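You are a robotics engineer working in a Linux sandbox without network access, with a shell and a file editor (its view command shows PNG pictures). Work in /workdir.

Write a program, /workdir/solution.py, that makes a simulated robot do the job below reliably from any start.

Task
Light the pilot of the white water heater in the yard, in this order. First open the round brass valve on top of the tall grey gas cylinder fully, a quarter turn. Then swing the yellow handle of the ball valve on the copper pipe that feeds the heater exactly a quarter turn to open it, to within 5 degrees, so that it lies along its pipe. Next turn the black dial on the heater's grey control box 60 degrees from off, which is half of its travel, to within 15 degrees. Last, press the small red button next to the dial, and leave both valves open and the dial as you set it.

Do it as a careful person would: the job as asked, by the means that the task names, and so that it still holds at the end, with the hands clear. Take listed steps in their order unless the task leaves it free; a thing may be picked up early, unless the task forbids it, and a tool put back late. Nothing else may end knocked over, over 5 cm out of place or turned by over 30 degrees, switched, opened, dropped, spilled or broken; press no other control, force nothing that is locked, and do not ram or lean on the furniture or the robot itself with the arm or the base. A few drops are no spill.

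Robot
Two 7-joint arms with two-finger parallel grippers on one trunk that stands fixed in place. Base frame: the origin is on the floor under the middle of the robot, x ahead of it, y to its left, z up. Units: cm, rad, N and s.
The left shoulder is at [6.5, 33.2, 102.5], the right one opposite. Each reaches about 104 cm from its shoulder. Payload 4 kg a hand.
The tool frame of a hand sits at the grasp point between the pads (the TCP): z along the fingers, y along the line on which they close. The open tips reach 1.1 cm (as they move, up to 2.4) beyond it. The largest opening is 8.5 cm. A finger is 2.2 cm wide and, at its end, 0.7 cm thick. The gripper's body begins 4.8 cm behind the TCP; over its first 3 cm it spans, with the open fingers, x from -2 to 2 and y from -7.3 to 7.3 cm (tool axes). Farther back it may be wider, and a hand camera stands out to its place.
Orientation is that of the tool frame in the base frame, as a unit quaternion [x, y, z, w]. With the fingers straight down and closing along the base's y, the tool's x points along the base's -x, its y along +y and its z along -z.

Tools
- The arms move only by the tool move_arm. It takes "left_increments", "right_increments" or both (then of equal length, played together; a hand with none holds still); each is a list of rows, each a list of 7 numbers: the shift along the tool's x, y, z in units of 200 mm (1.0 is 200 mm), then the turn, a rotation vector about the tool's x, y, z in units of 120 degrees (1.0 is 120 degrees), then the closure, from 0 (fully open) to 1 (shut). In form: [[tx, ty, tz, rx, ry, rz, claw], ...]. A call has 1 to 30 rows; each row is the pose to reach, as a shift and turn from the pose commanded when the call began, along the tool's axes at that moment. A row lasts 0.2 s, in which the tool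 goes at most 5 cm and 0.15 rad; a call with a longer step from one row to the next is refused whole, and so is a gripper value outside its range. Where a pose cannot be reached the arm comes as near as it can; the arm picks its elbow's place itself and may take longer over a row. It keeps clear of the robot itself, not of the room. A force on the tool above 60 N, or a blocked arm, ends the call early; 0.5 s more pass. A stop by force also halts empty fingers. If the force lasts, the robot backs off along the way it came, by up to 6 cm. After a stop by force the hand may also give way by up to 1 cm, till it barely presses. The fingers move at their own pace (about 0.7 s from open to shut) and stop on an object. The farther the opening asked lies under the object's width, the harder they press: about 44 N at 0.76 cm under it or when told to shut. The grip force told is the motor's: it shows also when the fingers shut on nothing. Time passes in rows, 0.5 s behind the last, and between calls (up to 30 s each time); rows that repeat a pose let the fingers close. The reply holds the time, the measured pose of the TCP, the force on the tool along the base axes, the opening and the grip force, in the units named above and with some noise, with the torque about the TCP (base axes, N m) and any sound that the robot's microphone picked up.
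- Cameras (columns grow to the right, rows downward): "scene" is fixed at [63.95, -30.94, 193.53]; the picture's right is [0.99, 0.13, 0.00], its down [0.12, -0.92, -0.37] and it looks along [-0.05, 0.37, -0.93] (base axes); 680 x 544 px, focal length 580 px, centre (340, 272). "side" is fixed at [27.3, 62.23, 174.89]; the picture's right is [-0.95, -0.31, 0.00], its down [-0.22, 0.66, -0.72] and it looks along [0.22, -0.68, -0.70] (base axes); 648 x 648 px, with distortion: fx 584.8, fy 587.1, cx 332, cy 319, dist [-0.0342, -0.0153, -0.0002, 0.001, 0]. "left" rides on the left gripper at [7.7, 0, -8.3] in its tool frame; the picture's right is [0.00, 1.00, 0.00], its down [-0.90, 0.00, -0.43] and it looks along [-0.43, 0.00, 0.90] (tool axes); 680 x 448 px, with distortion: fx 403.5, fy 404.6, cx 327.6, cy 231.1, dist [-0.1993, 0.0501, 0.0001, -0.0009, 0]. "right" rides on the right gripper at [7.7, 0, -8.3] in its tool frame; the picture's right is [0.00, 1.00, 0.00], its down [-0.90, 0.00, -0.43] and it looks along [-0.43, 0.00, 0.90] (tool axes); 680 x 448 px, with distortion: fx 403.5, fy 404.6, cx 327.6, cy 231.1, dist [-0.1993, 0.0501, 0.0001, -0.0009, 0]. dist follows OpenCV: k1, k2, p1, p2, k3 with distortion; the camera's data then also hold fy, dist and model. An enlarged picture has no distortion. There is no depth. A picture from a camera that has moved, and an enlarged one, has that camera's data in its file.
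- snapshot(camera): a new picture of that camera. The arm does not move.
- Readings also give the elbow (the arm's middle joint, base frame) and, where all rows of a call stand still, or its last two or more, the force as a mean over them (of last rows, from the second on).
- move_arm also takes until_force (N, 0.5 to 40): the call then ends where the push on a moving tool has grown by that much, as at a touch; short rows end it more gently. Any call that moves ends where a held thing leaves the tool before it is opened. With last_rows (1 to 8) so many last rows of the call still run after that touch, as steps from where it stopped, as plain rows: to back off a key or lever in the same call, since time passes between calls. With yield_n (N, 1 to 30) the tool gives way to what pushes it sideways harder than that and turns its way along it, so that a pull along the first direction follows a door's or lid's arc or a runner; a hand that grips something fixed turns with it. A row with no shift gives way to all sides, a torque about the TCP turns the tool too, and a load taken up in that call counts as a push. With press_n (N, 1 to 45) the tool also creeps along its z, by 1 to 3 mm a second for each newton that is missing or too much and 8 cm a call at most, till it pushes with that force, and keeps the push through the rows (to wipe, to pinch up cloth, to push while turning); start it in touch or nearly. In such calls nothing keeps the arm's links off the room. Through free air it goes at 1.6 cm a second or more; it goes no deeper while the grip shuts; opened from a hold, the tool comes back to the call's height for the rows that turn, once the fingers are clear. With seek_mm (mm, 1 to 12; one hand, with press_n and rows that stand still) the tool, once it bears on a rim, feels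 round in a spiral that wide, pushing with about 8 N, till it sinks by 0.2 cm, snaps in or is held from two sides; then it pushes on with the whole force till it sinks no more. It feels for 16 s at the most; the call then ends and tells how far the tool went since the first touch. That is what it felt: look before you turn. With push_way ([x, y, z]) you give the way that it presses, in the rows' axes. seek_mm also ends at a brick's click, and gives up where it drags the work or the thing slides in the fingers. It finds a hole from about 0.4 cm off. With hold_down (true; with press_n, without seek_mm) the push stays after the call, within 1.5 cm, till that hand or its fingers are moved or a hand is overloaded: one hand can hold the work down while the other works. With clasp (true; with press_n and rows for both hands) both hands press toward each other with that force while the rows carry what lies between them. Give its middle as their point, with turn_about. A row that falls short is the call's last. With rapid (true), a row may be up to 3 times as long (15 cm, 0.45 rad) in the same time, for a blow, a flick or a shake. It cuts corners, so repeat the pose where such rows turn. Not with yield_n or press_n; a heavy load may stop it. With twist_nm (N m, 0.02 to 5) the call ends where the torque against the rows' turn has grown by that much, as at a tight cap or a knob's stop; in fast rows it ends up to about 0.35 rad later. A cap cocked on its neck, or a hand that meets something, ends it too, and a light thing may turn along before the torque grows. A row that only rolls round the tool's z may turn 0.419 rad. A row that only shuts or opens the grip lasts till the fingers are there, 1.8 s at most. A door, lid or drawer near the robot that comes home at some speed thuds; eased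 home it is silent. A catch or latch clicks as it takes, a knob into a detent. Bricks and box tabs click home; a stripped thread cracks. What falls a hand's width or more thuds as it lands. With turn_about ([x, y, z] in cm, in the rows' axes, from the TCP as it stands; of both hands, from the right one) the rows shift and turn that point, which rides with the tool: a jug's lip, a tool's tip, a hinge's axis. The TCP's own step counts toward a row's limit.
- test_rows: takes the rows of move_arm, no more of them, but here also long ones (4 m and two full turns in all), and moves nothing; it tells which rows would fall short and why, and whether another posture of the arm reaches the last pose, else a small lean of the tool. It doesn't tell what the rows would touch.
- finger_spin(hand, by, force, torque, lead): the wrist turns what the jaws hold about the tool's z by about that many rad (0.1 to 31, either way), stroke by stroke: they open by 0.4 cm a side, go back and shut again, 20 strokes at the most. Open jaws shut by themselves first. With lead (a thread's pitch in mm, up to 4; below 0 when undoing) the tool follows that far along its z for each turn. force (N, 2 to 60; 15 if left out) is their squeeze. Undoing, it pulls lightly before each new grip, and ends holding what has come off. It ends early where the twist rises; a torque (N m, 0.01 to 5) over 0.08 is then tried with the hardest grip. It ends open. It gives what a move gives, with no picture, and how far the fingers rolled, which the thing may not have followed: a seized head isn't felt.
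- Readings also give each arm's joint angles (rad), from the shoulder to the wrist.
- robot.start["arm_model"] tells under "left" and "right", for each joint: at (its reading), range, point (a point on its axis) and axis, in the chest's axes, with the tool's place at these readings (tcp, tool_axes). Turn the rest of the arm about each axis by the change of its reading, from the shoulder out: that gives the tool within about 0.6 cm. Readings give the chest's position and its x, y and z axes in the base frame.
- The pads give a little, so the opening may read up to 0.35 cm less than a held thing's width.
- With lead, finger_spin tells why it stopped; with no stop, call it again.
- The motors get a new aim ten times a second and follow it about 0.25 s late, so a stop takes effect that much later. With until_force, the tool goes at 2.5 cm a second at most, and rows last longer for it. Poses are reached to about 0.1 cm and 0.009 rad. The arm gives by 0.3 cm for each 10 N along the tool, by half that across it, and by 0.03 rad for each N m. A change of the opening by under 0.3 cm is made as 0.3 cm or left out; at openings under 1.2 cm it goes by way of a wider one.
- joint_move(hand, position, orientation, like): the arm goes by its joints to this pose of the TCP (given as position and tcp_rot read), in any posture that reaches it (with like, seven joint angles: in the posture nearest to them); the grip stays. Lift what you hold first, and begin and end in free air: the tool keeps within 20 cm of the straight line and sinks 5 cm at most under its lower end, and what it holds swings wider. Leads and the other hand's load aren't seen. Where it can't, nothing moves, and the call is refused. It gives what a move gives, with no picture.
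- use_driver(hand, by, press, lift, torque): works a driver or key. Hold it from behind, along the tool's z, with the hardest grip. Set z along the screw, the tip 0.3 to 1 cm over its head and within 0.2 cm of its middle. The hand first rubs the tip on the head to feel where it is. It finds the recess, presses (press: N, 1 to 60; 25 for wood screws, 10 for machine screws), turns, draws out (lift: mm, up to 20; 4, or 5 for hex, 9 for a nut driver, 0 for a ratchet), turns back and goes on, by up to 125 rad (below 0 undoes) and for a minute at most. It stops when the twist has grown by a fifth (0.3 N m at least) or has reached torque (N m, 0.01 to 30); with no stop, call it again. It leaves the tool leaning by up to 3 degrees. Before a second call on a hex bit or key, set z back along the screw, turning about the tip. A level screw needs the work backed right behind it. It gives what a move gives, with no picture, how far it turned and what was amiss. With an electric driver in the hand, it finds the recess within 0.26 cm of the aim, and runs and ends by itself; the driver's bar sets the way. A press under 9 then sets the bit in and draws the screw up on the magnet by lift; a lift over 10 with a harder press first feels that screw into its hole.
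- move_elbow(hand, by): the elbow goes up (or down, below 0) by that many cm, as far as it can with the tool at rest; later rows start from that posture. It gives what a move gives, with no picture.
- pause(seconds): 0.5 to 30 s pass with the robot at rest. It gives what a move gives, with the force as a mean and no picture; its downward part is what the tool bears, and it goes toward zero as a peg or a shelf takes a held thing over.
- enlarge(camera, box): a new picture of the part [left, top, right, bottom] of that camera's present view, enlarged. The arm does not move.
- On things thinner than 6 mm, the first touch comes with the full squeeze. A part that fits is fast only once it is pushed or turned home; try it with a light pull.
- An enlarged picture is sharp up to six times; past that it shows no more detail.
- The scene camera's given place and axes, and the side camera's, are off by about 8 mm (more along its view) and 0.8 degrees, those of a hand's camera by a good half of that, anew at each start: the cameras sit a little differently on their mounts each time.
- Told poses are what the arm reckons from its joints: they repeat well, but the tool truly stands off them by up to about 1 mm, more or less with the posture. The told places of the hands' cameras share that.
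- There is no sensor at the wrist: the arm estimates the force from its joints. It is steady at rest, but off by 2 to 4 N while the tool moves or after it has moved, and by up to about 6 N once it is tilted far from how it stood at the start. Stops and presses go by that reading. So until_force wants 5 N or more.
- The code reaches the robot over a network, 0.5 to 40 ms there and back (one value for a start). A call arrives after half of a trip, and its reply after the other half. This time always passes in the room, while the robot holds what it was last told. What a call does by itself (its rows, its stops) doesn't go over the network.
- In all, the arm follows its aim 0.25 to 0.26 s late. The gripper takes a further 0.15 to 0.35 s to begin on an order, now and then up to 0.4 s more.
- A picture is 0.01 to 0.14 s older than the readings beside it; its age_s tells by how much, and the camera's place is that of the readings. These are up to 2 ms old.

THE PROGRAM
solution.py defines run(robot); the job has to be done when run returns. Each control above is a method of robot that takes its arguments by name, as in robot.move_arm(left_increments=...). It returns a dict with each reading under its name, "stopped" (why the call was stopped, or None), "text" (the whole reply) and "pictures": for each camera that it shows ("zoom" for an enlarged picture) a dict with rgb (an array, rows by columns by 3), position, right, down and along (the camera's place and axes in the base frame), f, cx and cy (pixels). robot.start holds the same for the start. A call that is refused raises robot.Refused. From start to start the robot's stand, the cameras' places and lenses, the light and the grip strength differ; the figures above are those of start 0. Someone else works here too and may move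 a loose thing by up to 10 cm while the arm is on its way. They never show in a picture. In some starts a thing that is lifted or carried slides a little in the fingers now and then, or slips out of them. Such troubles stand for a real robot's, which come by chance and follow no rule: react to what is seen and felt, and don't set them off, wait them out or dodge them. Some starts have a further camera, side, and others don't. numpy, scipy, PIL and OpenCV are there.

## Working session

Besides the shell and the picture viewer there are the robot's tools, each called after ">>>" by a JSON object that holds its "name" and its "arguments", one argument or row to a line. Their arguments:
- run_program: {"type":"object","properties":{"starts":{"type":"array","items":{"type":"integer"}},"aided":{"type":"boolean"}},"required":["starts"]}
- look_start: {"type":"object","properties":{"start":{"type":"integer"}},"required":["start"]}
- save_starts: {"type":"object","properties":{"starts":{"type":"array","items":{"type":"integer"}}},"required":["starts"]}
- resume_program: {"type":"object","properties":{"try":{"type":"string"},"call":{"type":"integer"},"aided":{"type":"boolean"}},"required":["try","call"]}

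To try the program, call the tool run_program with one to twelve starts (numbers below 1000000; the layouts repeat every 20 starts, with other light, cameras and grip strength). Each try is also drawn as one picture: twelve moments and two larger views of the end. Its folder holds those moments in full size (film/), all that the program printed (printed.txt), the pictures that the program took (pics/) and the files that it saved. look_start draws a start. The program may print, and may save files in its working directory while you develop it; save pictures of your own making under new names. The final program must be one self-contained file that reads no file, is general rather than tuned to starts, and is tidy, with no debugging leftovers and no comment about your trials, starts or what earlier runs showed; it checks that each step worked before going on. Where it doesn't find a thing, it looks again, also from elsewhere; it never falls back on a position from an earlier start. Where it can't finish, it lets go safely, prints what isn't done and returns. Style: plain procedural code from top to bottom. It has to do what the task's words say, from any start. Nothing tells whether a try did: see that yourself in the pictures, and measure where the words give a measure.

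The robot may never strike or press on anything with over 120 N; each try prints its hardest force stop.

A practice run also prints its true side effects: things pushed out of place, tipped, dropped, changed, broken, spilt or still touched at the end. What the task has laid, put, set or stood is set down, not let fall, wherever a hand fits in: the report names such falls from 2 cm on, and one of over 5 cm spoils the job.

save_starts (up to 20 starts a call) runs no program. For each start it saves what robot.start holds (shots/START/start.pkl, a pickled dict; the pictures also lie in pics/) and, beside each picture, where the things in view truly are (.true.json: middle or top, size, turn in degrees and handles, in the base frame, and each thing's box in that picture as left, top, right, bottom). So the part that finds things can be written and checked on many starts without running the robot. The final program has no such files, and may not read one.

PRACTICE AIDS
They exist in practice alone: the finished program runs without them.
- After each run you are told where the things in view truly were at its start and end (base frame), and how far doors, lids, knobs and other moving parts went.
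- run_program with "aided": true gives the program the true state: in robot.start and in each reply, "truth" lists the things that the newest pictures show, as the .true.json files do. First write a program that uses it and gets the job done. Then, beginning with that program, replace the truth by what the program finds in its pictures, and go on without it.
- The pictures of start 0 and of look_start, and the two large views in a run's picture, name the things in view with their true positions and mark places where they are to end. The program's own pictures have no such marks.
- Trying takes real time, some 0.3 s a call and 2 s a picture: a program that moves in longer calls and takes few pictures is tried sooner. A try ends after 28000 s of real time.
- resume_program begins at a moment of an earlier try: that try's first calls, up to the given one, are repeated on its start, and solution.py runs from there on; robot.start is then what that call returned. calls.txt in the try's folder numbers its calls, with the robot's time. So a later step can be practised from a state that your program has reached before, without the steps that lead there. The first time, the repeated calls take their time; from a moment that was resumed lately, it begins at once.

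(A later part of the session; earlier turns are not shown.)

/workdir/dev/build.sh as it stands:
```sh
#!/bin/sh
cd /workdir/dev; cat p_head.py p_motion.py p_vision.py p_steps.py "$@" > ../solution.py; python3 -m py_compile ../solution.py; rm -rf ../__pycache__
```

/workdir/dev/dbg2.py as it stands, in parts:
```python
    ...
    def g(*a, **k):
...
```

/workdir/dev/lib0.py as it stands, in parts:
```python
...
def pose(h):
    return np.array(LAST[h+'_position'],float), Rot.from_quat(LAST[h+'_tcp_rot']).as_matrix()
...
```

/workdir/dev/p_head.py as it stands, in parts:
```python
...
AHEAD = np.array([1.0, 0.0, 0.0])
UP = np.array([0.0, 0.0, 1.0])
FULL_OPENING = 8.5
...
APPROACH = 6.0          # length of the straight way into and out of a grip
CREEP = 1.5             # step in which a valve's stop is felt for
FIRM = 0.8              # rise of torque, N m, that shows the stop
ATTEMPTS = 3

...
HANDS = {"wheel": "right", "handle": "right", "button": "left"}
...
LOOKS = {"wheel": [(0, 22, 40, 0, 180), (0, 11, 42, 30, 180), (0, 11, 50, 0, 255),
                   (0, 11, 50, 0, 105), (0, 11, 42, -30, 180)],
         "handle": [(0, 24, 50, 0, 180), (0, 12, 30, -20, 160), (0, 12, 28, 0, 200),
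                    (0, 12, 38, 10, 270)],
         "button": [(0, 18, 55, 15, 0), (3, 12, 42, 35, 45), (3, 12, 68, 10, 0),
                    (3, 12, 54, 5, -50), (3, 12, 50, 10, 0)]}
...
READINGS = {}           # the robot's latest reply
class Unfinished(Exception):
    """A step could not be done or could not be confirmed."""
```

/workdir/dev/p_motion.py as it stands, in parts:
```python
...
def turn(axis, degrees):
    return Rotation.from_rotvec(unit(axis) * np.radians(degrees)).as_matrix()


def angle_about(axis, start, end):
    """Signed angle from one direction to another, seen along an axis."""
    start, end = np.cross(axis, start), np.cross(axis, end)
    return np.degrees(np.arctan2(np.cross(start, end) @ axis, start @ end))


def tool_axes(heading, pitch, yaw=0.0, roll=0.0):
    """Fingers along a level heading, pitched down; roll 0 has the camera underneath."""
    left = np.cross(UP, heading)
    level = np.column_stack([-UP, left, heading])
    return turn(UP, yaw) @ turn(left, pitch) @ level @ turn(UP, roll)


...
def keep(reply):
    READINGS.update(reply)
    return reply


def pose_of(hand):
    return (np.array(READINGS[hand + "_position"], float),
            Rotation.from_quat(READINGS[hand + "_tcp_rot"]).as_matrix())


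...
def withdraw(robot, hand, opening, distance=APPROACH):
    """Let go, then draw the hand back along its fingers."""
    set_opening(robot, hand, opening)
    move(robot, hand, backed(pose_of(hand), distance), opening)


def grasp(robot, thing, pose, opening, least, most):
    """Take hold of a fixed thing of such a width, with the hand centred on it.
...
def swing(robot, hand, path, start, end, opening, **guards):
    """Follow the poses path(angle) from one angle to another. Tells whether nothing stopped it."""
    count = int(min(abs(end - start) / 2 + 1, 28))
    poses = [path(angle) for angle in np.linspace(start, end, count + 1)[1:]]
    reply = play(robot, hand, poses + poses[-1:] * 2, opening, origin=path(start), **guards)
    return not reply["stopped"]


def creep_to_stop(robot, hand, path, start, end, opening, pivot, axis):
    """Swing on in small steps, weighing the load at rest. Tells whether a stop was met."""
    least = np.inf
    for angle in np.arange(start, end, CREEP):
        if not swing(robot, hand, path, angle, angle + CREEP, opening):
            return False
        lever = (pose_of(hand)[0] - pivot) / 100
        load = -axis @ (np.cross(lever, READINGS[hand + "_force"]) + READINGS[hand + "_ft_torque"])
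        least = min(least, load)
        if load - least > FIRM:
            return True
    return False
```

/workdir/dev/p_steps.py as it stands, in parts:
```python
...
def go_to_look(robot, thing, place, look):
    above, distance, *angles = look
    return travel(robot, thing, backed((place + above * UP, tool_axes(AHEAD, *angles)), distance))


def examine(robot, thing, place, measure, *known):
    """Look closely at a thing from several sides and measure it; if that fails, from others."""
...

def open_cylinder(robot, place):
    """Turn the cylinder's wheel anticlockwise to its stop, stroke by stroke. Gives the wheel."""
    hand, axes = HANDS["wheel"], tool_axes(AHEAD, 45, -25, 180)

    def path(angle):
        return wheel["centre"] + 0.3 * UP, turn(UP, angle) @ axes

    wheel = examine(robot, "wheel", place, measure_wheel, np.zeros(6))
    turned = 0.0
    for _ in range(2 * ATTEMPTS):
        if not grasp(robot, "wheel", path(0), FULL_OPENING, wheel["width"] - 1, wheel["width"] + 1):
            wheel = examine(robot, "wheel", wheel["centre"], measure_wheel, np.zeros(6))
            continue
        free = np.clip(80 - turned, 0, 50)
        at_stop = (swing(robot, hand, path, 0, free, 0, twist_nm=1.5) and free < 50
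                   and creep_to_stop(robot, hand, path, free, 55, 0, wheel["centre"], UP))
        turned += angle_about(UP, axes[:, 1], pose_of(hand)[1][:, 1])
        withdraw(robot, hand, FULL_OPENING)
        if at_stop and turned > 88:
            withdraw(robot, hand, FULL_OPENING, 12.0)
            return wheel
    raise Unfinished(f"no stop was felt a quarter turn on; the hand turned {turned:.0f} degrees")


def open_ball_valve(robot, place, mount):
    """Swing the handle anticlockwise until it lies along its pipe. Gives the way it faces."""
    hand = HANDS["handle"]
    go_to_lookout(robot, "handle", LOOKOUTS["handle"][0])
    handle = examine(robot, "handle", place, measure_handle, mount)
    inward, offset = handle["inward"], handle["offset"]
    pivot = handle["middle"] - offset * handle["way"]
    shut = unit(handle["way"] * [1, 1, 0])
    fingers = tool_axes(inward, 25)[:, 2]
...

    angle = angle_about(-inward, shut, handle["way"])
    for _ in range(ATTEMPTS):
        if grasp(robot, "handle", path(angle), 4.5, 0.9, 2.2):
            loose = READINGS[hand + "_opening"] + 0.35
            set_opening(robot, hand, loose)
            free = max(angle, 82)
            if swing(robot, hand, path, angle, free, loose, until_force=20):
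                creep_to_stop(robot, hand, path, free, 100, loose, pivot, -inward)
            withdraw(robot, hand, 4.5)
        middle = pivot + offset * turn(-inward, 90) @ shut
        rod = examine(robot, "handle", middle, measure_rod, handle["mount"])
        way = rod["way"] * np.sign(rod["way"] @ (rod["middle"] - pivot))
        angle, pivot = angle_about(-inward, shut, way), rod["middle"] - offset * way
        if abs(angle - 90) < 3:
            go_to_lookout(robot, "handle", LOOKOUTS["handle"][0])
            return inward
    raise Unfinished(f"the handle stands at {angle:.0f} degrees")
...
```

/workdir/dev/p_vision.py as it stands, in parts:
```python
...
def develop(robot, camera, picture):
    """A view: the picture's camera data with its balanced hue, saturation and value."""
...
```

View /tmp/m.png

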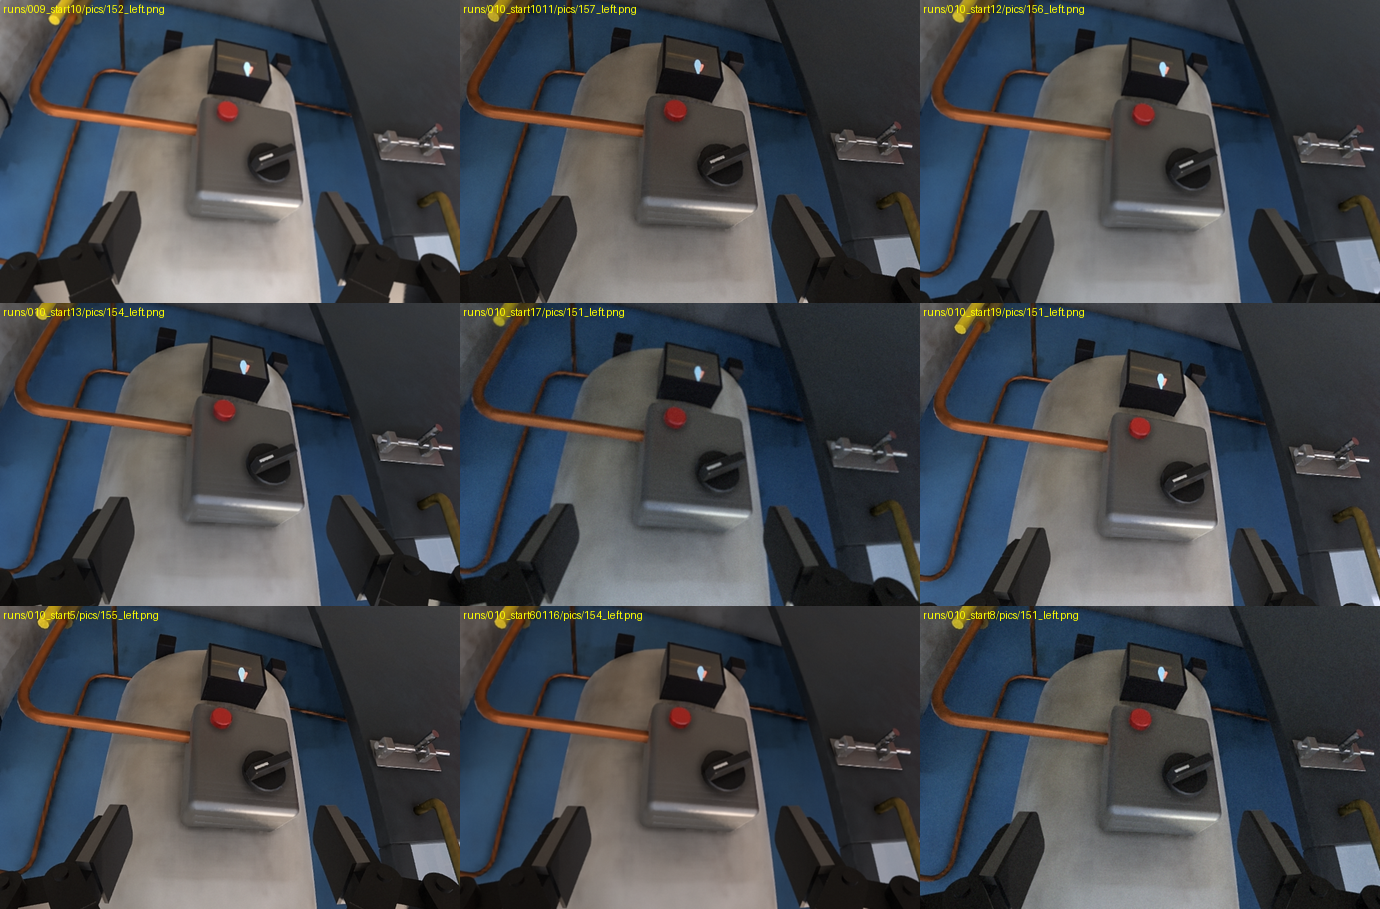

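```bash
cd /workdir/runs/010_start12; sed -n 1,50p calls.txt | cut -c1-160; grep -n "swing \['right', .*, 0.0\]" trace.txt | cut -c1-150
```

```text
1 6.1 s joint_move
2 6.1 s snapshot
3 10.2 s joint_move
4 11.4 s move_arm
5 14.4 s joint_move
6 14.4 s snapshot
7 20.2 s joint_move
8 20.2 s snapshot
9 28.8 s joint_move
10 28.8 s snapshot
11 37.0 s joint_move
12 37.0 s snapshot
13 44.3 s joint_move
14 44.3 s snapshot
15 45.8 s joint_move
16 47.1 s move_arm
17 50.2 s move_arm
18 50.9 s move_arm
19 52.6 s move_arm
20 53.5 s move_arm
21 59.6 s move_arm
22 61.3 s move_arm
23 62.4 s move_arm
24 66.6 s joint_move
25 67.9 s move_arm
26 70.8 s move_arm
27 72.7 s move_arm
28 73.7 s move_arm
29 77.8 s move_arm
30 78.9 s move_arm
31 80.0 s move_arm
32 81.1 s move_arm
33 82.2 s move_arm
34 83.3 s move_arm
35 84.4 s move_arm
36 85.5 s move_arm
37 86.6 s move_arm
38 87.7 s move_arm
39 88.8 s move_arm
40 90.7 s move_arm
41 91.8 s move_arm
42 93.1 s move_arm
43 94.8 s move_arm
44 105.2 s joint_move
45 106.5 s move_arm
46 110.0 s joint_move
47 110.1 s snapshot
48 112.1 s joint_move
49 112.1 s snapshot
50 115.5 s joint_move
23:swing ['right', 0.0, 50.0, 0.0] t=59.6 [81.92, -25.02, 108.28] F[-0.9, -0.9, 0.9] T[0.11, 0.19, -0.12] op6.32 -> True
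34:swing ['right', 0.0, 30.1, 0.0] t=77.8 [81.94, -25.01, 108.21] F[-0.9, -2.7, 1.1] T[0.1, 0.07, 0.22] op6.37 -> True
36:swing ['right', 30.1, 31.6, 0.0] t=78.9 [81.94, -25.01, 108.21] F[-0.8, -1.1, 1.6] T[-0.05, 0.01, -0.11] op6.37 -> True
38:swing ['right', 31.6, 33.1, 0.0] t=80.0 [81.94, -25.01, 108.21] F[-0.9, -0.7, 1.3] T[-0.1, 0.15, 0.24] op6.37 -> True
40:swing ['right', 33.1, 34.6, 0.0] t=81.1 [81.94, -25.01, 108.21] F[-0.9, 0.2, 1.6] T[-0.05, 0.14, -0.22] op6.37 -> True
42:swing ['right', 34.6, 36.1, 0.0] t=82.2 [81.95, -25.01, 108.21] F[-1.0, 0.1, 2.1] T[-0.02, 0.28, 0.13] op6.37 -> True
44:swing ['right', 36.1, 37.6, 0.0] t=83.3 [81.95, -25.01, 108.21] F[-0.7, 0.5, 1.3] T[-0.03, 0.26, -0.03] op6.37 -> True
46:swing ['right', 37.6, 39.1, 0.0] t=84.4 [81.95, -25.01, 108.22] F[-1.1, -0.6, 1.2] T[0.1, 0.26, 0.02] op6.37 -> True
48:swing ['right', 39.1, 40.6, 0.0] t=85.5 [81.95, -25.01, 108.21] F[-0.2, -0.9, 1.5] T[0.36, 0.21, -0.26] op6.37 -> True
50:swing ['right', 40.6, 42.1, 0.0] t=86.6 [81.98, -25.0, 108.2] F[-0.5, 0.5, 1.0] T[0.01, 0.26, -0.15] op6.37 -> True
52:swing ['right', 42.1, 43.6, 0.0] t=87.7 [82.05, -24.98, 108.19] F[-1.5, 0.7, 0.9] T[-0.1, 0.06, -0.41] op6.37 -> True
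54:swing ['right', 43.6, 45.1, 0.0] t=88.8 [82.01, -24.99, 108.19] F[0.0, 0.6, 1.1] T[0.02, 0.13, -0.67] op6.37 -> True
```

```bash
cd /workdir/dev; cat > x1.py <<'E'

def run(robot):
    keep(robot.start)
    views = [develop(robot, c, p) for c, p in robot.start["pictures"].items()]
    W=np.array([t for t in robot.start['truth'] if t['name']=='gas cylinder valve'][0]['centre'])
    hand, axes = "right", tool_axes(AHEAD, 45, -25, 180)
    def now():
        r=robot.snapshot(camera='scene'); return [t['now'] for t in r['truth'] if t['name']=='gas cylinder valve']
    def path(angle): return W+[-.12,0.05,0.3], turn(UP, angle) @ axes
    go_to_look(robot,'wheel',W,LOOKS['wheel'][0])
    grasp(robot,'wheel',path(0),8.5,5,7.5); print('grip',READINGS['right_grasp_force'],now())
    swing(robot,hand,path,0,50,0); print(now()); withdraw(robot,hand,8.5); print(now())
    grasp(robot,'wheel',path(0),8.5,5,7.5); print(now())
    swing(robot,hand,path,0,30,0); out=[]
    for a in np.arange(30,54,1.5):
        swing(robot,hand,path,a,a+1.5,0); tz=READINGS['right_ft_torque'][2]
        out.append((round(50+float(angle_about(UP,axes[:,1],pose_of(hand)[1][:,1])),1),tz,[t['now'] for t in READINGS['truth'] if t['name']=='gas cylinder valve'][0]))
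        if tz<-2: break
    print(out); withdraw(robot,hand,8.5); print(now())
E
./build.sh x1.py
```

```text
(no output)
```

>>> {"name": "run_program", "arguments": {
  "starts": [12,8,5],
  "aided": true
}}

```text
start 12: the program ran to its end; ended at 62 s after 39 calls; force stops 0; side effects: none; picture: runs/011_start12/film.png
truly, at the start (base frame, cm): gas cylinder valve middle [82.0, -25.0, 108.0], turned to 0.0 degrees (shut 0.0, open 90.0); water heater gas cock middle [58.9, 4.5, 70.0], turned to -0.0 degrees (shut 0.0, open 90.0); water heater dial middle [58.0, 34.5, 95.0], turned to -0.0 degrees (shut 0.0, open 120.0); pilot button middle [58.4, 30.2, 89.5], slid to -0.0 (shut 0.0, open 0.4)
truly, at the end (base frame, cm): gas cylinder valve middle [82.0, -25.0, 108.0], turned to 90.0 degrees (shut 0.0, open 90.0); water heater gas cock middle [58.9, 4.5, 70.0], turned to -0.0 degrees (shut 0.0, open 90.0); water heater dial middle [58.0, 34.5, 95.0], turned to -0.0 degrees (shut 0.0, open 120.0); pilot button middle [58.4, 30.2, 89.5], slid to -0.0 (shut 0.0, open 0.4)
truly, parts that move: gas cylinder valve turns from 0 (shut) to 90 (open) degrees: 0 at the start, 0 to 90 on the way, 90 at the end; water heater gas cock turns from 0 (shut) to 90 (open) degrees: -0 at the start, -0 to -0 on the way, -0 at the end; water heater dial turns from 0 (shut) to 120 (open) degrees: -0 at the start, -0 to -0 on the way, -0 at the end; pilot button slides from 0 (shut) to 4 (open) mm: -0 at the start, -0 to -0 on the way, -0 at the end
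grip 26.6 [0.0]
[49.8]
[49.8]
[49.9]
[(81.5, 0.0, 81.5), (83.2, 0.14, 82.9), (84.5, -0.08, 84.4), (86.0, -0.02, 85.8), (87.4, 0.4, 87.3), (88.9, -0.14, 88.7), (90.3, -0.3, 90.0), (90.9, -0.81, 90.0), (93.1, -0.62, 90.0), (94.3, -0.28, 90.0), (95.8, -0.44, 90.0), (97.4, -0.62, 90.0), (99.0, -0.1, 90.0), (100.6, -0.53, 90.0), (101.8, -0.38, 90.0), (103.0, -0.69, 90.0)]
[90.0]

start 8: the program ran to its end; ended at 64 s after 38 calls; force stops 0; side effects: none; picture: runs/011_start8/film.png
truly, at the start (base frame, cm): gas cylinder valve middle [82.0, -25.0, 108.0], turned to 0.0 degrees (shut 0.0, open 90.0); water heater gas cock middle [58.9, 4.5, 70.0], turned to -0.0 degrees (shut 0.0, open 90.0); water heater dial middle [58.0, 34.5, 95.0], turned to -0.0 degrees (shut 0.0, open 120.0); pilot button middle [58.4, 30.2, 89.5], slid to -0.0 (shut 0.0, open 0.4)
truly, at the end (base frame, cm): gas cylinder valve middle [82.0, -25.0, 108.0], turned to 90.0 degrees (shut 0.0, open 90.0); water heater gas cock middle [58.9, 4.5, 70.0], turned to -0.0 degrees (shut 0.0, open 90.0); water heater dial middle [58.0, 34.5, 95.0], turned to -0.0 degrees (shut 0.0, open 120.0); pilot button middle [58.4, 30.2, 89.5], slid to -0.0 (shut 0.0, open 0.4)
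truly, parts that move: gas cylinder valve turns from 0 (shut) to 90 (open) degrees: 0 at the start, 0 to 90 on the way, 90 at the end; water heater gas cock turns from 0 (shut) to 90 (open) degrees: -0 at the start, -0 to -0 on the way, -0 at the end; water heater dial turns from 0 (shut) to 120 (open) degrees: -0 at the start, -0 to -0 on the way, -0 at the end; pilot button slides from 0 (shut) to 4 (open) mm: -0 at the start, -0 to -0 on the way, -0 at the end
grip 33.6 [0.2]
[50.2]
[50.2]
[50.4]
[(81.4, 0.16, 81.8), (82.8, 0.25, 83.3), (84.5, 0.0, 84.8), (85.9, 0.34, 86.3), (87.5, 0.32, 87.9), (88.6, 0.19, 88.9), (90.0, 0.35, 90.0), (90.9, 0.27, 90.0), (92.1, -0.62, 90.0), (93.2, -0.88, 90.0), (94.8, -0.54, 90.0), (96.6, -0.72, 90.0), (98.1, -0.09, 90.0), (99.5, -0.06, 90.0), (101.0, -0.61, 90.0), (102.1, -0.83, 90.0)]
[90.0]

start 5: the program ran to its end; ended at 63 s after 38 calls; force stops 0; side effects: none; picture: runs/011_start5/film.png
truly, at the start (base frame, cm): gas cylinder valve middle [82.0, -30.0, 108.0], turned to 0.0 degrees (shut 0.0, open 90.0); water heater gas cock middle [58.9, -0.5, 70.0], turned to -0.0 degrees (shut 0.0, open 90.0); water heater dial middle [58.0, 29.5, 95.0], turned to -0.0 degrees (shut 0.0, open 120.0); pilot button middle [58.4, 25.2, 89.5], slid to -0.0 (shut 0.0, open 0.4)
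truly, at the end (base frame, cm): gas cylinder valve middle [82.0, -30.0, 108.0], turned to 90.0 degrees (shut 0.0, open 90.0); water heater gas cock middle [58.9, -0.5, 70.0], turned to -0.0 degrees (shut 0.0, open 90.0); water heater dial middle [58.0, 29.5, 95.0], turned to -0.0 degrees (shut 0.0, open 120.0); pilot button middle [58.4, 25.2, 89.5], slid to -0.0 (shut 0.0, open 0.4)
truly, parts that move: gas cylinder valve turns from 0 (shut) to 90 (open) degrees: 0 at the start, 0 to 90 on the way, 90 at the end; water heater gas cock turns from 0 (shut) to 90 (open) degrees: -0 at the start, -0 to -0 on the way, -0 at the end; water heater dial turns from 0 (shut) to 120 (open) degrees: -0 at the start, -0 to -0 on the way, -0 at the end; pilot button slides from 0 (shut) to 4 (open) mm: -0 at the start, -0 to -0 on the way, -0 at the end
grip 37.1 [0.0]
[49.7]
[49.8]
[49.7]
[(81.6, 0.21, 81.3), (82.9, 0.44, 82.5), (84.6, 0.22, 84.2), (86.0, 0.21, 85.6), (87.5, 0.67, 87.2), (89.1, 0.52, 88.7), (90.3, 0.31, 90.0), (91.2, 0.49, 90.0), (92.1, 0.72, 90.0), (93.6, -0.19, 90.0), (95.0, 0.0, 90.0), (96.8, -0.28, 90.0), (98.3, -0.23, 90.0), (100.1, 0.36, 90.0), (101.2, -0.32, 90.0), (102.3, -0.25, 90.0)]
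[90.0]
```

```bash
cd /workdir/dev; python3 - <<'E'
s=open('p_head.py').read()
s=s.replace('''CREEP = 1.5             # step in which a valve's stop is felt for
FIRM = 0.8              # rise of torque, N m, that shows the stop
''','''CREEP = 1.5             # step in which the wheel's stop is felt for
FIRM = 0.35             # rise of the mean torque, N m, that shows that stop
''')
open('p_head.py','w').write(s)
s=open('p_motion.py').read()
i=s.index('def creep_to_stop')
s=s[:i]+'''def feel_for_stop(robot, hand, path, start, end):
    """Turn on about the vertical in small steps, of which the first six must run free.

    Tells whether the load rose as at a stop. Single torque readings are too rough for that.
    """
    loads = []
    for angle in np.arange(start, end, CREEP):
        if not swing(robot, hand, path, angle, angle + CREEP, 0):
            return False
        loads.append(-UP @ READINGS[hand + "_ft_torque"])
        if len(loads) > 10 and np.mean(loads[-4:]) - np.mean(loads[:6]) > FIRM:
            return True
    return False


'''
open('p_motion.py','w').write(s)
s=open('p_steps.py').read()
i=s.index('def open_cylinder'); j=s.index('def open_ball_valve')
s=s[:i]+'''def open_cylinder(robot, place):
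    """Turn the cylinder's wheel anticlockwise to its stop, in two strokes. Gives the wheel."""
    hand, axes = HANDS["wheel"], tool_axes(AHEAD, 45, -25, 180)

    def path(angle):
        return wheel["centre"] + 0.3 * UP, turn(UP, angle) @ axes

    wheel = examine(robot, "wheel", place, measure_wheel, np.zeros(6))
    turned = 0.0
    for _ in range(2 * ATTEMPTS):
        lead = 0 if turned < 45 else 50     # of the wheel over the hand, in this stroke
        start, width = turned - lead, wheel["width"]
        if not grasp(robot, "wheel", path(start), FULL_OPENING, width - 1, width + 1):
            wheel = examine(robot, "wheel", wheel["centre"], measure_wheel, np.zeros(6))
            continue
        ran_free = swing(robot, hand, path, start, min(78 - lead, 50), 0, twist_nm=1.5)
        at_stop = ran_free and lead > 0 and feel_for_stop(robot, hand, path, 78 - lead, 105 - lead)
        turned = min(lead + angle_about(UP, axes[:, 1], pose_of(hand)[1][:, 1]), 90)
        withdraw(robot, hand, FULL_OPENING, 3 * APPROACH if at_stop else APPROACH)
        if at_stop:
            return wheel
    raise Unfinished("the wheel was not felt to reach its stop")


'''+s[j:]
s=s.replace('''                creep_to_stop(robot, hand, path, free, 100, loose, pivot, -inward)
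''','''                swing(robot, hand, path, free, 100, loose, until_force=10)    # on to its stop
''')
open('p_steps.py','w').write(s)
s=open('dbg2.py').read().replace('creep_to_stop','feel_for_stop'); open('dbg2.py','w').write(s)
E
cat > inj.py <<'E'

# ---- fault injection
_n = {}
def _count(k):
    _n[k] = _n.get(k, 0) + 1
    return _n[k]
_run, _mw, _mh, _mp, _feel, _swing, _move, _mr = run, measure_wheel, measure_handle, measure_panel, feel_for_stop, swing, move, measure_rod
def run(robot):
    robot.start['pictures'].pop('side', None)
    _run(robot)
def measure_wheel(*a):
    k = _count('w'); r = _mw(*a)
    if k <= 2: print('wheel look', k, r and r['centre']); return None
    if k == 3: r['centre'] = r['centre'] + [0, -2.5, 0]
    return r
def feel_for_stop(*a):
    r = _feel(*a); print('feel', r)
    return r and _count('f') > 1
def measure_handle(*a):
    k = _count('h'); r = _mh(*a)
    if k <= 2: print('handle look', k, r and r['middle']); return None
    r['middle'] = r['middle'] + [-3, 0, 0]
    return r
def swing(robot, hand, path, start, end, opening, **g):
    if g.get('until_force') == 20 and _count('s') == 1:
        _swing(robot, hand, path, start, 45, opening, **g); return False
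    if hand == 'left' and _count('d') == 1: end -= 28
    return _swing(robot, hand, path, start, end, opening, **g)
def measure_panel(*a):
    k = _count('p'); r = _mp(*a)
    if k <= 2: print('panel look', k, r and r['dial']); return None
    return r
def move(robot, hand, pose, opening, **g):
    if g.get('step') == 0.08 and _count('b') == 1: pose = (pose[0] - [1.9, 0, 0], pose[1])
    return _move(robot, hand, pose, opening, **g)
E
./build.sh dbg2.py inj.py
```

```text
(no output)
```

>>> {"name": "run_program", "arguments": {
  "starts": [3,1,2],
  "aided": true
}}

```text
start 3: the program ran to its end; ended at 607 s after 285 calls; force stops 0; side effects: none; picture: runs/012_start3/film.png
truly, at the start (base frame, cm): gas cylinder valve middle [77.0, -25.0, 108.0], turned to 0.0 degrees (shut 0.0, open 90.0); water heater gas cock middle [53.9, 4.5, 70.0], turned to -0.0 degrees (shut 0.0, open 90.0); water heater dial middle [53.0, 34.5, 95.0], turned to -0.0 degrees (shut 0.0, open 120.0); pilot button middle [53.4, 30.2, 89.5], slid to -0.0 (shut 0.0, open 0.4)
truly, at the end (base frame, cm): gas cylinder valve middle [77.0, -25.0, 108.0], turned to 90.0 degrees (shut 0.0, open 90.0); water heater gas cock middle [53.9, 8.0, 73.5], turned to 90.0 degrees (shut 0.0, open 90.0); water heater dial middle [53.0, 34.5, 95.0], turned to 63.9 degrees (shut 0.0, open 120.0); pilot button middle [53.4, 30.2, 89.5], slid to -0.0 (shut 0.0, open 0.4); yard door bolt middle [56.7, 65.0, 85.0], slid to 0.0 (shut 3.5, open 0.0)
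truly, parts that move: gas cylinder valve turns from 0 (shut) to 90 (open) degrees: 0 at the start, 0 to 90 on the way, 90 at the end; water heater gas cock turns from 0 (shut) to 90 (open) degrees: -0 at the start, -0 to 90 on the way, 90 at the end; water heater dial turns from 0 (shut) to 120 (open) degrees: -0 at the start, -0 to 63.9 on the way, 63.9 at the end; pilot button slides from 0 (shut) to 4 (open) mm: -0 at the start, -0 to 4 on the way, -0 at the end; yard door bolt slides from 35 (shut) to 0 (open) mm: 0 at the start, 0 to 0 on the way, 0 at the end
wheel look 1 [ 76.97 -25.14 108.04]
wheel look 2 [ 77.   -25.15 108.  ]
! grasp ['wheel', 8.5, 5.2, 7.2] t=137.7 [72.17, -25.13, 114.21] F[-2.1, -1.3, 3.3] T[0.3, 0.05, 0.05] op8.53 -> False
feel True
feel True
handle look 1 [53.89  4.03 70.07]
handle look 2 [53.85  4.03 70.1 ]
! grasp ['handle', 4.5, 0.9, 2.2] t=324.3 [44.64, 1.71, 73.07] F[-2.0, -0.5, 3.0] T[0.16, 0.3, -0.03] op4.49 -> False
! swing ['right', 82.0, 100.0, 1.7] t=400.8 [53.13, 8.02, 76.53] F[-4.5, -6.2, 2.6] T[0.55, 0.17, 0.16] op1.77 -> False
panel look 1 [51.51 34.44 94.99]
panel look 2 [51.5  34.46 95.02]
Done: both valves are open, the dial is set and the pilot burns.

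start 1: the program ran to its end; ended at 598 s after 284 calls; force stops 0; side effects: none; picture: runs/012_start1/film.png
truly, at the start (base frame, cm): gas cylinder valve middle [82.0, -30.0, 108.0], turned to 0.0 degrees (shut 0.0, open 90.0); water heater gas cock middle [58.9, -0.5, 70.0], turned to -0.0 degrees (shut 0.0, open 90.0); water heater dial middle [58.0, 29.5, 95.0], turned to -0.0 degrees (shut 0.0, open 120.0); pilot button middle [58.4, 25.2, 89.5], slid to -0.0 (shut 0.0, open 0.4)
truly, at the end (base frame, cm): gas cylinder valve middle [82.0, -30.0, 108.0], turned to 90.0 degrees (shut 0.0, open 90.0); water heater gas cock middle [58.9, 3.0, 73.5], turned to 90.0 degrees (shut 0.0, open 90.0); water heater dial middle [58.0, 29.5, 95.0], turned to 63.7 degrees (shut 0.0, open 120.0); pilot button middle [58.4, 25.2, 89.5], slid to -0.0 (shut 0.0, open 0.4); yard door bolt middle [61.7, 60.0, 85.0], slid to 0.0 (shut 3.5, open 0.0)
truly, parts that move: gas cylinder valve turns from 0 (shut) to 90 (open) degrees: 0 at the start, 0 to 90 on the way, 90 at the end; water heater gas cock turns from 0 (shut) to 90 (open) degrees: -0 at the start, -0 to 90 on the way, 90 at the end; water heater dial turns from 0 (shut) to 120 (open) degrees: -0 at the start, -0 to 63.7 on the way, 63.7 at the end; pilot button slides from 0 (shut) to 4 (open) mm: -0 at the start, -0 to 4 on the way, -0 at the end; yard door bolt slides from 35 (shut) to 0 (open) mm: 0 at the start, 0 to 0 on the way, 0 at the end
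wheel look 1 [ 81.98 -29.95 107.99]
wheel look 2 [ 81.97 -29.95 108.01]
! grasp ['wheel', 8.5, 5.1, 7.1] t=135.0 [77.18, -29.87, 114.24] F[0.4, -2.1, -0.5] T[0.04, 0.13, 0.14] op8.52 -> False
feel True
feel True
handle look 1 [58.76 -0.84 70.08]
handle look 2 [58.78 -0.86 70.06]
! grasp ['handle', 4.5, 0.9, 2.2] t=319.6 [49.4, -3.04, 73.09] F[0.4, -3.4, -1.4] T[-0.02, 0.01, 0.29] op4.48 -> False
! swing ['right', 82.0, 100.0, 1.7] t=396.5 [57.98, 3.06, 76.37] F[0.3, -4.9, -0.5] T[-0.03, 0.11, 0.26] op1.84 -> False
panel look 1 [56.36 29.56 95.16]
panel look 2 [56.38 29.6  95.17]
Done: both valves are open, the dial is set and the pilot burns.

start 2: the program ran to its end; ended at 582 s after 285 calls; force stops 0; side effects: none; picture: runs/012_start2/film.png
truly, at the start (base frame, cm): gas cylinder valve middle [82.0, -20.0, 108.0], turned to 0.0 degrees (shut 0.0, open 90.0); water heater gas cock middle [58.9, 9.5, 70.0], turned to -0.0 degrees (shut 0.0, open 90.0); water heater dial middle [58.0, 39.5, 95.0], turned to -0.0 degrees (shut 0.0, open 120.0); pilot button middle [58.4, 35.2, 89.5], slid to -0.0 (shut 0.0, open 0.4)
truly, at the end (base frame, cm): gas cylinder valve middle [82.0, -20.0, 108.0], turned to 90.0 degrees (shut 0.0, open 90.0); water heater gas cock middle [58.9, 13.0, 73.5], turned to 90.0 degrees (shut 0.0, open 90.0); water heater dial middle [58.0, 39.5, 95.0], turned to 63.2 degrees (shut 0.0, open 120.0); pilot button middle [58.4, 35.2, 89.5], slid to -0.0 (shut 0.0, open 0.4); yard door bolt middle [61.7, 70.0, 85.0], slid to 0.0 (shut 3.5, open 0.0)
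truly, parts that move: gas cylinder valve turns from 0 (shut) to 90 (open) degrees: 0 at the start, 0 to 90 on the way, 90 at the end; water heater gas cock turns from 0 (shut) to 90 (open) degrees: -0 at the start, -0 to 90 on the way, 90 at the end; water heater dial turns from 0 (shut) to 120 (open) degrees: -0 at the start, -0 to 63.2 on the way, 63.2 at the end; pilot button slides from 0 (shut) to 4 (open) mm: -0 at the start, -0 to 4 on the way, -0 at the end; yard door bolt slides from 35 (shut) to 0 (open) mm: 0 at the start, 0 to 0 on the way, 0 at the end
wheel look 1 [ 81.81 -19.89 108.07]
wheel look 2 [ 81.81 -19.89 108.12]
! grasp ['wheel', 8.5, 5.3, 7.3] t=131.8 [76.65, -19.99, 114.15] F[-0.7, 0.7, -0.2] T[0.29, 0.21, -0.24] op8.51 -> False
feel True
feel True
handle look 1 [58.74  9.22 70.06]
handle look 2 [58.79  9.25 70.02]
! grasp ['handle', 4.5, 0.9, 2.2] t=311.7 [49.37, 6.93, 73.01] F[-0.6, -0.5, -1.4] T[0.36, 0.04, -0.13] op4.48 -> False
! swing ['right', 82.0, 100.0, 1.7] t=386.0 [57.95, 13.04, 76.56] F[-2.2, -3.3, -1.5] T[0.31, 0.1, -0.2] op1.76 -> False
panel look 1 [56.43 39.41 94.89]
panel look 2 [56.42 39.45 94.89]
Done: both valves are open, the dial is set and the pilot burns.
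```

```bash
cd /workdir/dev; python3 an.py 012 | cut -c1-700; cd ../runs; for d in 012_*; do grep -E "^(find|grasp|swing \['left|swing \['right', (82|4[0-9]\.., 82|0\.., )|shows)" $d/trace.txt | cut -c1-170; grep -c "'left', 0.0\].*click" $d/trace.txt; echo; done | head -75
```

```text
012_start1 fits 1.15[5] 1.25[5] 1.08[5] 1.15[5] 0.28[4] 0.17[4] 0.22[4] 0.24[4] 0.29[4] 0.28[4] 0.35[5,5] 0.36[5,5] 0.34[5,5] 0.34[5,5] 0.34[5,5] 0.27[5,5] 0.27[5,5] 0.29[5,5] 0.29[5,5] 0.29[5,5] 0.3[5,5] ang [49.7, 42.9, 44.8, 0.5, 0.3, 40.5, 90.0, 3.8, 36.9, 63.3] 
    tz [0.15, 0.17, 0.45, 0.2, 0.18, 0.25, 0.16, 0.05, -0.1, -0.51, -0.56, 0.42, 0.15, -0.05, -0.05, 0.0, 0.11, 0.35, 0.05, 0.26, -0.25, -0.73, -0.65] Fmax 0 [] flame 3179 2956 hue [215. 217. 219.] maxv 0.92 notravel 0 click 1
012_start2 fits 1.28[5] 1.17[5] 1.24[5] 1.31[5] 0.27[4] 0.26[4] 0.29[4] 0.26[4] 0.26[4] 0.43[4] 0.41[5,5] 0.41[5,5] 0.41[5,5] 0.36[5,5] 0.36[5,5] 0.43[5,5] 0.43[5,5] 0.41[5,5] 0.41[5,5] 0.4[5,5] 0.4[5,5] ang [49.9, 43.1, 43.2, 0.6, -0.3, 42.1, 89.9, 3.6, 35.7, 61.9] 
    tz [-0.27, -0.04, -0.15, -0.12, -0.35, -0.65, -0.43, -0.46, -0.6, -1.06, -0.86, -0.06, -0.6, -0.18, -0.02, -0.22, 0.07, 0.01, -0.43, -0.69, -0.97, -0.78] Fmax 0 [] flame 5185 2988 hue [ 21. 213. 216.] maxv 0.94 notravel 0 click 1
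012_start3 fits 1.17[5] 1.15[5] 1.08[5] 1.12[5] 0.34[4] 0.21[4] 0.25[4] 0.29[4] 0.19[4] 0.31[4] 0.38[5,5] 0.37[5,5] 0.37[5,5] 0.41[5,4] 0.41[5,4] 0.41[5,4] 0.27[5,5] 0.27[5,5] 0.33[5,5] 0.33[5,5] 0.3[5,5] 0.29[5,5] ang [49.8, 43.7, 43.6, 1.8, 0.9, 40.4, 90.4, 3.6, 35.9, 63.1] 
    tz [0.09, -0.16, -0.12, 0.03, 0.01, -0.04, -0.18, 0.02, -0.86, -0.61, -1.15, -0.05, 0.18, 0.08, -0.23, 0.09, 0.11, -0.28, 0.16, -0.91, -0.77, -0.82] Fmax 0 [] flame 7847 4953 hue [ 35. 214. 217.] maxv 1.00 notravel 0 click 1
find ['button'] t=0.0 [32.1, 19.62, 123.0] F[0.0, 0.0, 0.0] T[0.0, 0.0, 0.0] op8.52 -> [58.82 25.46 88.6 ]
find ['wheel'] t=19.5 [56.05, -40.01, 125.96] F[0.9, -1.8, -1.0] T[-0.09, 0.12, 0.04] op8.52 -> [ 81.53 -29.48 107.94]
find ['handle'] t=19.5 [56.05, -40.01, 125.96] F[0.9, -1.8, -1.0] T[-0.09, 0.12, 0.04] op8.52 -> [58.52 -0.69 70.32]
grasp ['wheel', 8.5, 5.1, 7.1] t=135.0 [77.18, -29.87, 114.24] F[0.4, -2.1, -0.5] T[0.04, 0.13, 0.14] op8.52 -> False
grasp ['wheel', 8.5, 5.1, 7.1] t=178.2 [81.9, -29.92, 108.26] F[0.5, -0.9, -1.3] T[-0.1, 0.07, -0.25] op6.32 -> True
swing ['right', 0.0, 50.0, 0.0] t=184.3 [81.9, -30.04, 108.28] F[0.3, -4.0, -0.2] T[-0.07, 0.49, 0.32] op6.32 -> True
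grasp ['wheel', 8.5, 5.1, 7.1] t=199.0 [81.97, -29.96, 108.32] F[-0.9, -1.5, -0.8] T[0.2, 0.08, 0.22] op6.36 -> True
grasp ['wheel', 8.5, 5.1, 7.1] t=229.2 [81.99, -29.97, 108.32] F[0.7, -2.4, 0.3] T[0.05, 0.24, 0.09] op6.36 -> True
grasp ['handle', 4.5, 0.9, 2.2] t=319.6 [49.4, -3.04, 73.09] F[0.4, -3.4, -1.4] T[-0.02, 0.01, 0.29] op4.48 -> False
grasp ['handle', 4.5, 0.9, 2.2] t=348.5 [57.8, -3.21, 70.48] F[0.8, -2.4, -1.3] T[-0.23, -0.07, 0.39] op1.36 -> True
swing ['right', 0.3, 45.0, 1.7] t=355.4 [57.71, -1.55, 74.63] F[-1.5, -5.0, -4.5] T[-0.1, 0.11, 0.23] op1.8 -> True
grasp ['handle', 4.5, 0.9, 2.2] t=386.9 [57.97, -1.67, 74.35] F[1.4, -2.6, -1.3] T[0.14, 0.06, 0.38] op1.36 -> True
swing ['right', 40.5, 82.0, 1.7] t=393.6 [57.99, 1.84, 76.33] F[-0.8, -5.6, -2.7] T[-0.03, -0.07, 0.28] op1.76 -> True
swing ['right', 82.0, 100.0, 1.7] t=396.5 [57.98, 3.06, 76.37] F[0.3, -4.9, -0.5] T[-0.03, 0.11, 0.26] op1.84 -> False
grasp ['button', 3.4, 0.5, 1.6] t=474.2 [55.29, 29.44, 95.97] F[1.2, -0.3, -4.3] T[0.06, -0.12, -0.05] op1.0 -> True
swing ['left', 3.8, 35.8, 0.0] t=478.5 [55.31, 28.92, 95.79] F[1.5, -2.9, -2.3] T[0.14, 0.05, 0.14] op1.0 -> True
grasp ['button', 3.4, 0.5, 1.6] t=508.5 [55.35, 28.92, 95.79] F[-1.0, -2.2, -3.0] T[0.36, -0.48, 0.24] op1.0 -> True
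swing ['left', 36.9, 63.8, 0.0] t=512.3 [55.35, 28.6, 95.45] F[-2.3, -1.0, -2.7] T[0.41, -0.31, -0.01] op1.0 -> True
shows_new_flame [] t=557.2 [48.0, -10.02, 116.0] F[0.9, -1.7, 0.2] T[0.15, 0.25, 0.08] op8.52 -> False
shows_new_flame [] t=597.7 [48.0, -10.02, 116.0] F[0.3, -2.0, -0.4] T[0.11, 0.11, 0.11] op8.52 -> True
1

find ['button'] t=7.1 [43.98, 18.05, 110.02] F[0.2, -0.4, 1.4] T[-0.02, 0.16, -0.13] op8.51 -> [58.42 35.32 89.67]
find ['wheel'] t=21.3 [56.0, -40.05, 126.0] F[-1.1, -0.4, -1.1] T[0.25, -0.12, -0.2] op8.51 -> [ 81.87 -19.86 108.6 ]
find ['handle'] t=21.3 [56.0, -40.05, 126.0] F[-1.1, -0.4, -1.1] T[0.25, -0.12, -0.2] op8.51 -> [58.51  9.49 70.93]
grasp ['wheel', 8.5, 5.3, 7.3] t=131.8 [76.65, -19.99, 114.15] F[-0.7, 0.7, -0.2] T[0.29, 0.21, -0.24] op8.51 -> False
grasp ['wheel', 8.5, 5.3, 7.3] t=174.5 [81.67, -19.86, 108.39] F[-2.8, -2.6, -0.2] T[0.22, 0.08, -0.15] op6.32 -> True
swing ['right', 0.0, 50.0, 0.0] t=180.6 [81.69, -20.17, 108.4] F[-4.6, -5.0, -0.9] T[0.12, 0.0, -0.11] op6.32 -> True
grasp ['wheel', 8.5, 5.3, 7.3] t=195.4 [81.71, -19.9, 108.49] F[-0.3, 0.0, -1.7] T[0.3, -0.18, 0.01] op6.37 -> True
grasp ['wheel', 8.5, 5.3, 7.3] t=224.3 [81.72, -20.09, 108.5] F[-4.1, -0.9, 0.7] T[0.37, 0.15, -0.54] op6.37 -> True
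grasp ['handle', 4.5, 0.9, 2.2] t=311.7 [49.37, 6.93, 73.01] F[-0.6, -0.5, -1.4] T[0.36, 0.04, -0.13] op4.48 -> False
grasp ['handle', 4.5, 0.9, 2.2] t=339.9 [57.68, 6.74, 70.51] F[-2.3, -0.8, -1.6] T[0.3, 0.07, -0.11] op1.36 -> True
grasp ['handle', 4.5, 0.9, 2.2] t=377.1 [57.84, 8.43, 74.57] F[-1.3, 0.5, -1.1] T[0.38, -0.05, -0.39] op1.36 -> True
swing ['right', 42.1, 82.0, 1.7] t=383.5 [57.86, 12.09, 76.51] F[-3.1, -3.3, -2.7] T[0.33, -0.19, -0.27] op1.76 -> True
swing ['right', 82.0, 100.0, 1.7] t=386.0 [57.95, 13.04, 76.56] F[-2.2, -3.3, -1.5] T[0.31, 0.1, -0.2] op1.76 -> False
grasp ['button', 3.4, 0.5, 1.6] t=460.7 [55.28, 39.42, 95.82] F[1.7, -0.5, 2.5] T[-0.14, 0.3, 0.0] op0.99 -> True
swing ['left', 3.6, 35.6, 0.0] t=465.0 [55.28, 38.96, 95.63] F[0.4, -2.0, 2.2] T[-0.22, 0.47, 0.08] op0.99 -> True
grasp ['button', 3.4, 0.5, 1.6] t=493.5 [55.25, 38.97, 95.63] F[1.8, 0.1, 2.6] T[-0.21, 0.33, 0.08] op0.99 -> True
swing ['left', 35.7, 63.6, 0.0] t=497.2 [55.23, 38.72, 95.31] F[2.8, -1.0, 3.4] T[-0.38, 0.39, 0.37] op0.99 -> True
shows_new_flame [] t=541.3 [48.0, -10.03, 116.0] F[0.1, 0.4, -0.4] T[0.15, 0.18, -0.24] op8.51 -> False
shows_new_flame [] t=582.4 [48.0, -10.04, 116.0] F[-0.9, 0.4, -1.2] T[0.33, 0.12, -0.17] op8.51 -> True
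1

find ['button'] t=7.6 [43.99, 17.99, 110.02] F[-1.0, -0.3, -1.1] T[0.12, -0.24, -0.17] op8.53 -> [53.75 29.75 89.23]
find ['wheel'] t=21.1 [55.95, -39.99, 125.95] F[-3.7, 0.5, 1.6] T[0.13, -0.11, -0.36] op8.53 -> [ 76.79 -25.48 108.91]
find ['handle'] t=21.1 [55.95, -39.99, 125.95] F[-3.7, 0.5, 1.6] T[0.13, -0.11, -0.36] op8.53 -> [54.27  3.74 69.62]
grasp ['wheel', 8.5, 5.2, 7.2] t=137.7 [72.17, -25.13, 114.21] F[-2.1, -1.3, 3.3] T[0.3, 0.05, 0.05] op8.53 -> False
grasp ['wheel', 8.5, 5.2, 7.2] t=183.0 [76.92, -25.04, 108.35] F[-5.8, -0.5, 1.5] T[0.32, -0.09, -0.08] op6.32 -> True
swing ['right', 0.0, 50.0, 0.0] t=189.1 [76.93, -25.09, 108.36] F[-6.1, -2.4, 1.6] T[0.06, -0.19, -0.2] op6.32 -> True
grasp ['wheel', 8.5, 5.2, 7.2] t=204.0 [76.93, -25.03, 108.29] F[-6.3, 0.1, 1.9] T[0.34, -0.05, 0.35] op6.36 -> True
grasp ['wheel', 8.5, 5.2, 7.2] t=235.4 [76.98, -25.06, 108.37] F[-6.3, 0.8, 1.6] T[0.28, -0.26, 0.05] op6.36 -> True
grasp ['handle', 4.5, 0.9, 2.2] t=324.3 [44.64, 1.71, 73.07] F[-2.0, -0.5, 3.0] T[0.16, 0.3, -0.03] op4.49 -> False
grasp ['handle', 4.5, 0.9, 2.2] t=353.0 [52.86, 1.64, 70.49] F[-5.7, -2.1, 2.0] T[0.18, 0.07, 0.12] op1.36 -> True
swing ['right', 0.9, 45.0, 1.7] t=360.3 [52.78, 3.3, 74.66] F[-7.4, -5.4, -1.9] T[0.47, 0.07, 0.23] op1.77 -> True
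grasp ['handle', 4.5, 0.9, 2.2] t=391.2 [53.03, 3.16, 74.44] F[-4.7, -0.4, 4.9] T[0.33, 0.34, -0.04] op1.36 -> True
swing ['right', 40.4, 82.0, 1.7] t=398.3 [53.09, 6.87, 76.54] F[-4.5, -4.7, 2.0] T[0.39, 0.11, 0.18] op1.77 -> True
swing ['right', 82.0, 100.0, 1.7] t=400.8 [53.13, 8.02, 76.53] F[-4.5, -6.2, 2.6] T[0.55, 0.17, 0.16] op1.77 -> False
grasp ['button', 3.4, 0.5, 1.6] t=478.8 [50.38, 34.44, 95.84] F[-1.1, -0.9, 1.6] T[0.1, -0.12, 0.08] op0.99 -> True
swing ['left', 3.6, 35.6, 0.0] t=483.1 [50.34, 33.99, 95.68] F[-1.5, -0.4, 1.2] T[0.05, 0.18, -0.09] op0.99 -> True
grasp ['button', 3.4, 0.5, 1.6] t=512.8 [50.39, 33.93, 95.81] F[-1.4, 0.4, 0.1] T[0.02, -0.39, -0.22] op0.99 -> True
swing ['left', 35.9, 63.6, 0.0] t=516.5 [50.38, 33.59, 95.42] F[1.2, -2.3, 2.9] T[-0.32, 0.02, -0.17] op0.99 -> True
shows_new_flame [] t=564.0 [47.97, -10.0, 115.98] F[-2.6, -0.7, 1.2] T[0.26, -0.16, -0.11] op8.53 -> False
shows_new_flame [] t=606.6 [47.98, -10.0, 115.97] F[-2.0, -1.4, 1.5] T[0.23, 0.02, -0.04] op8.53 -> True
1
```

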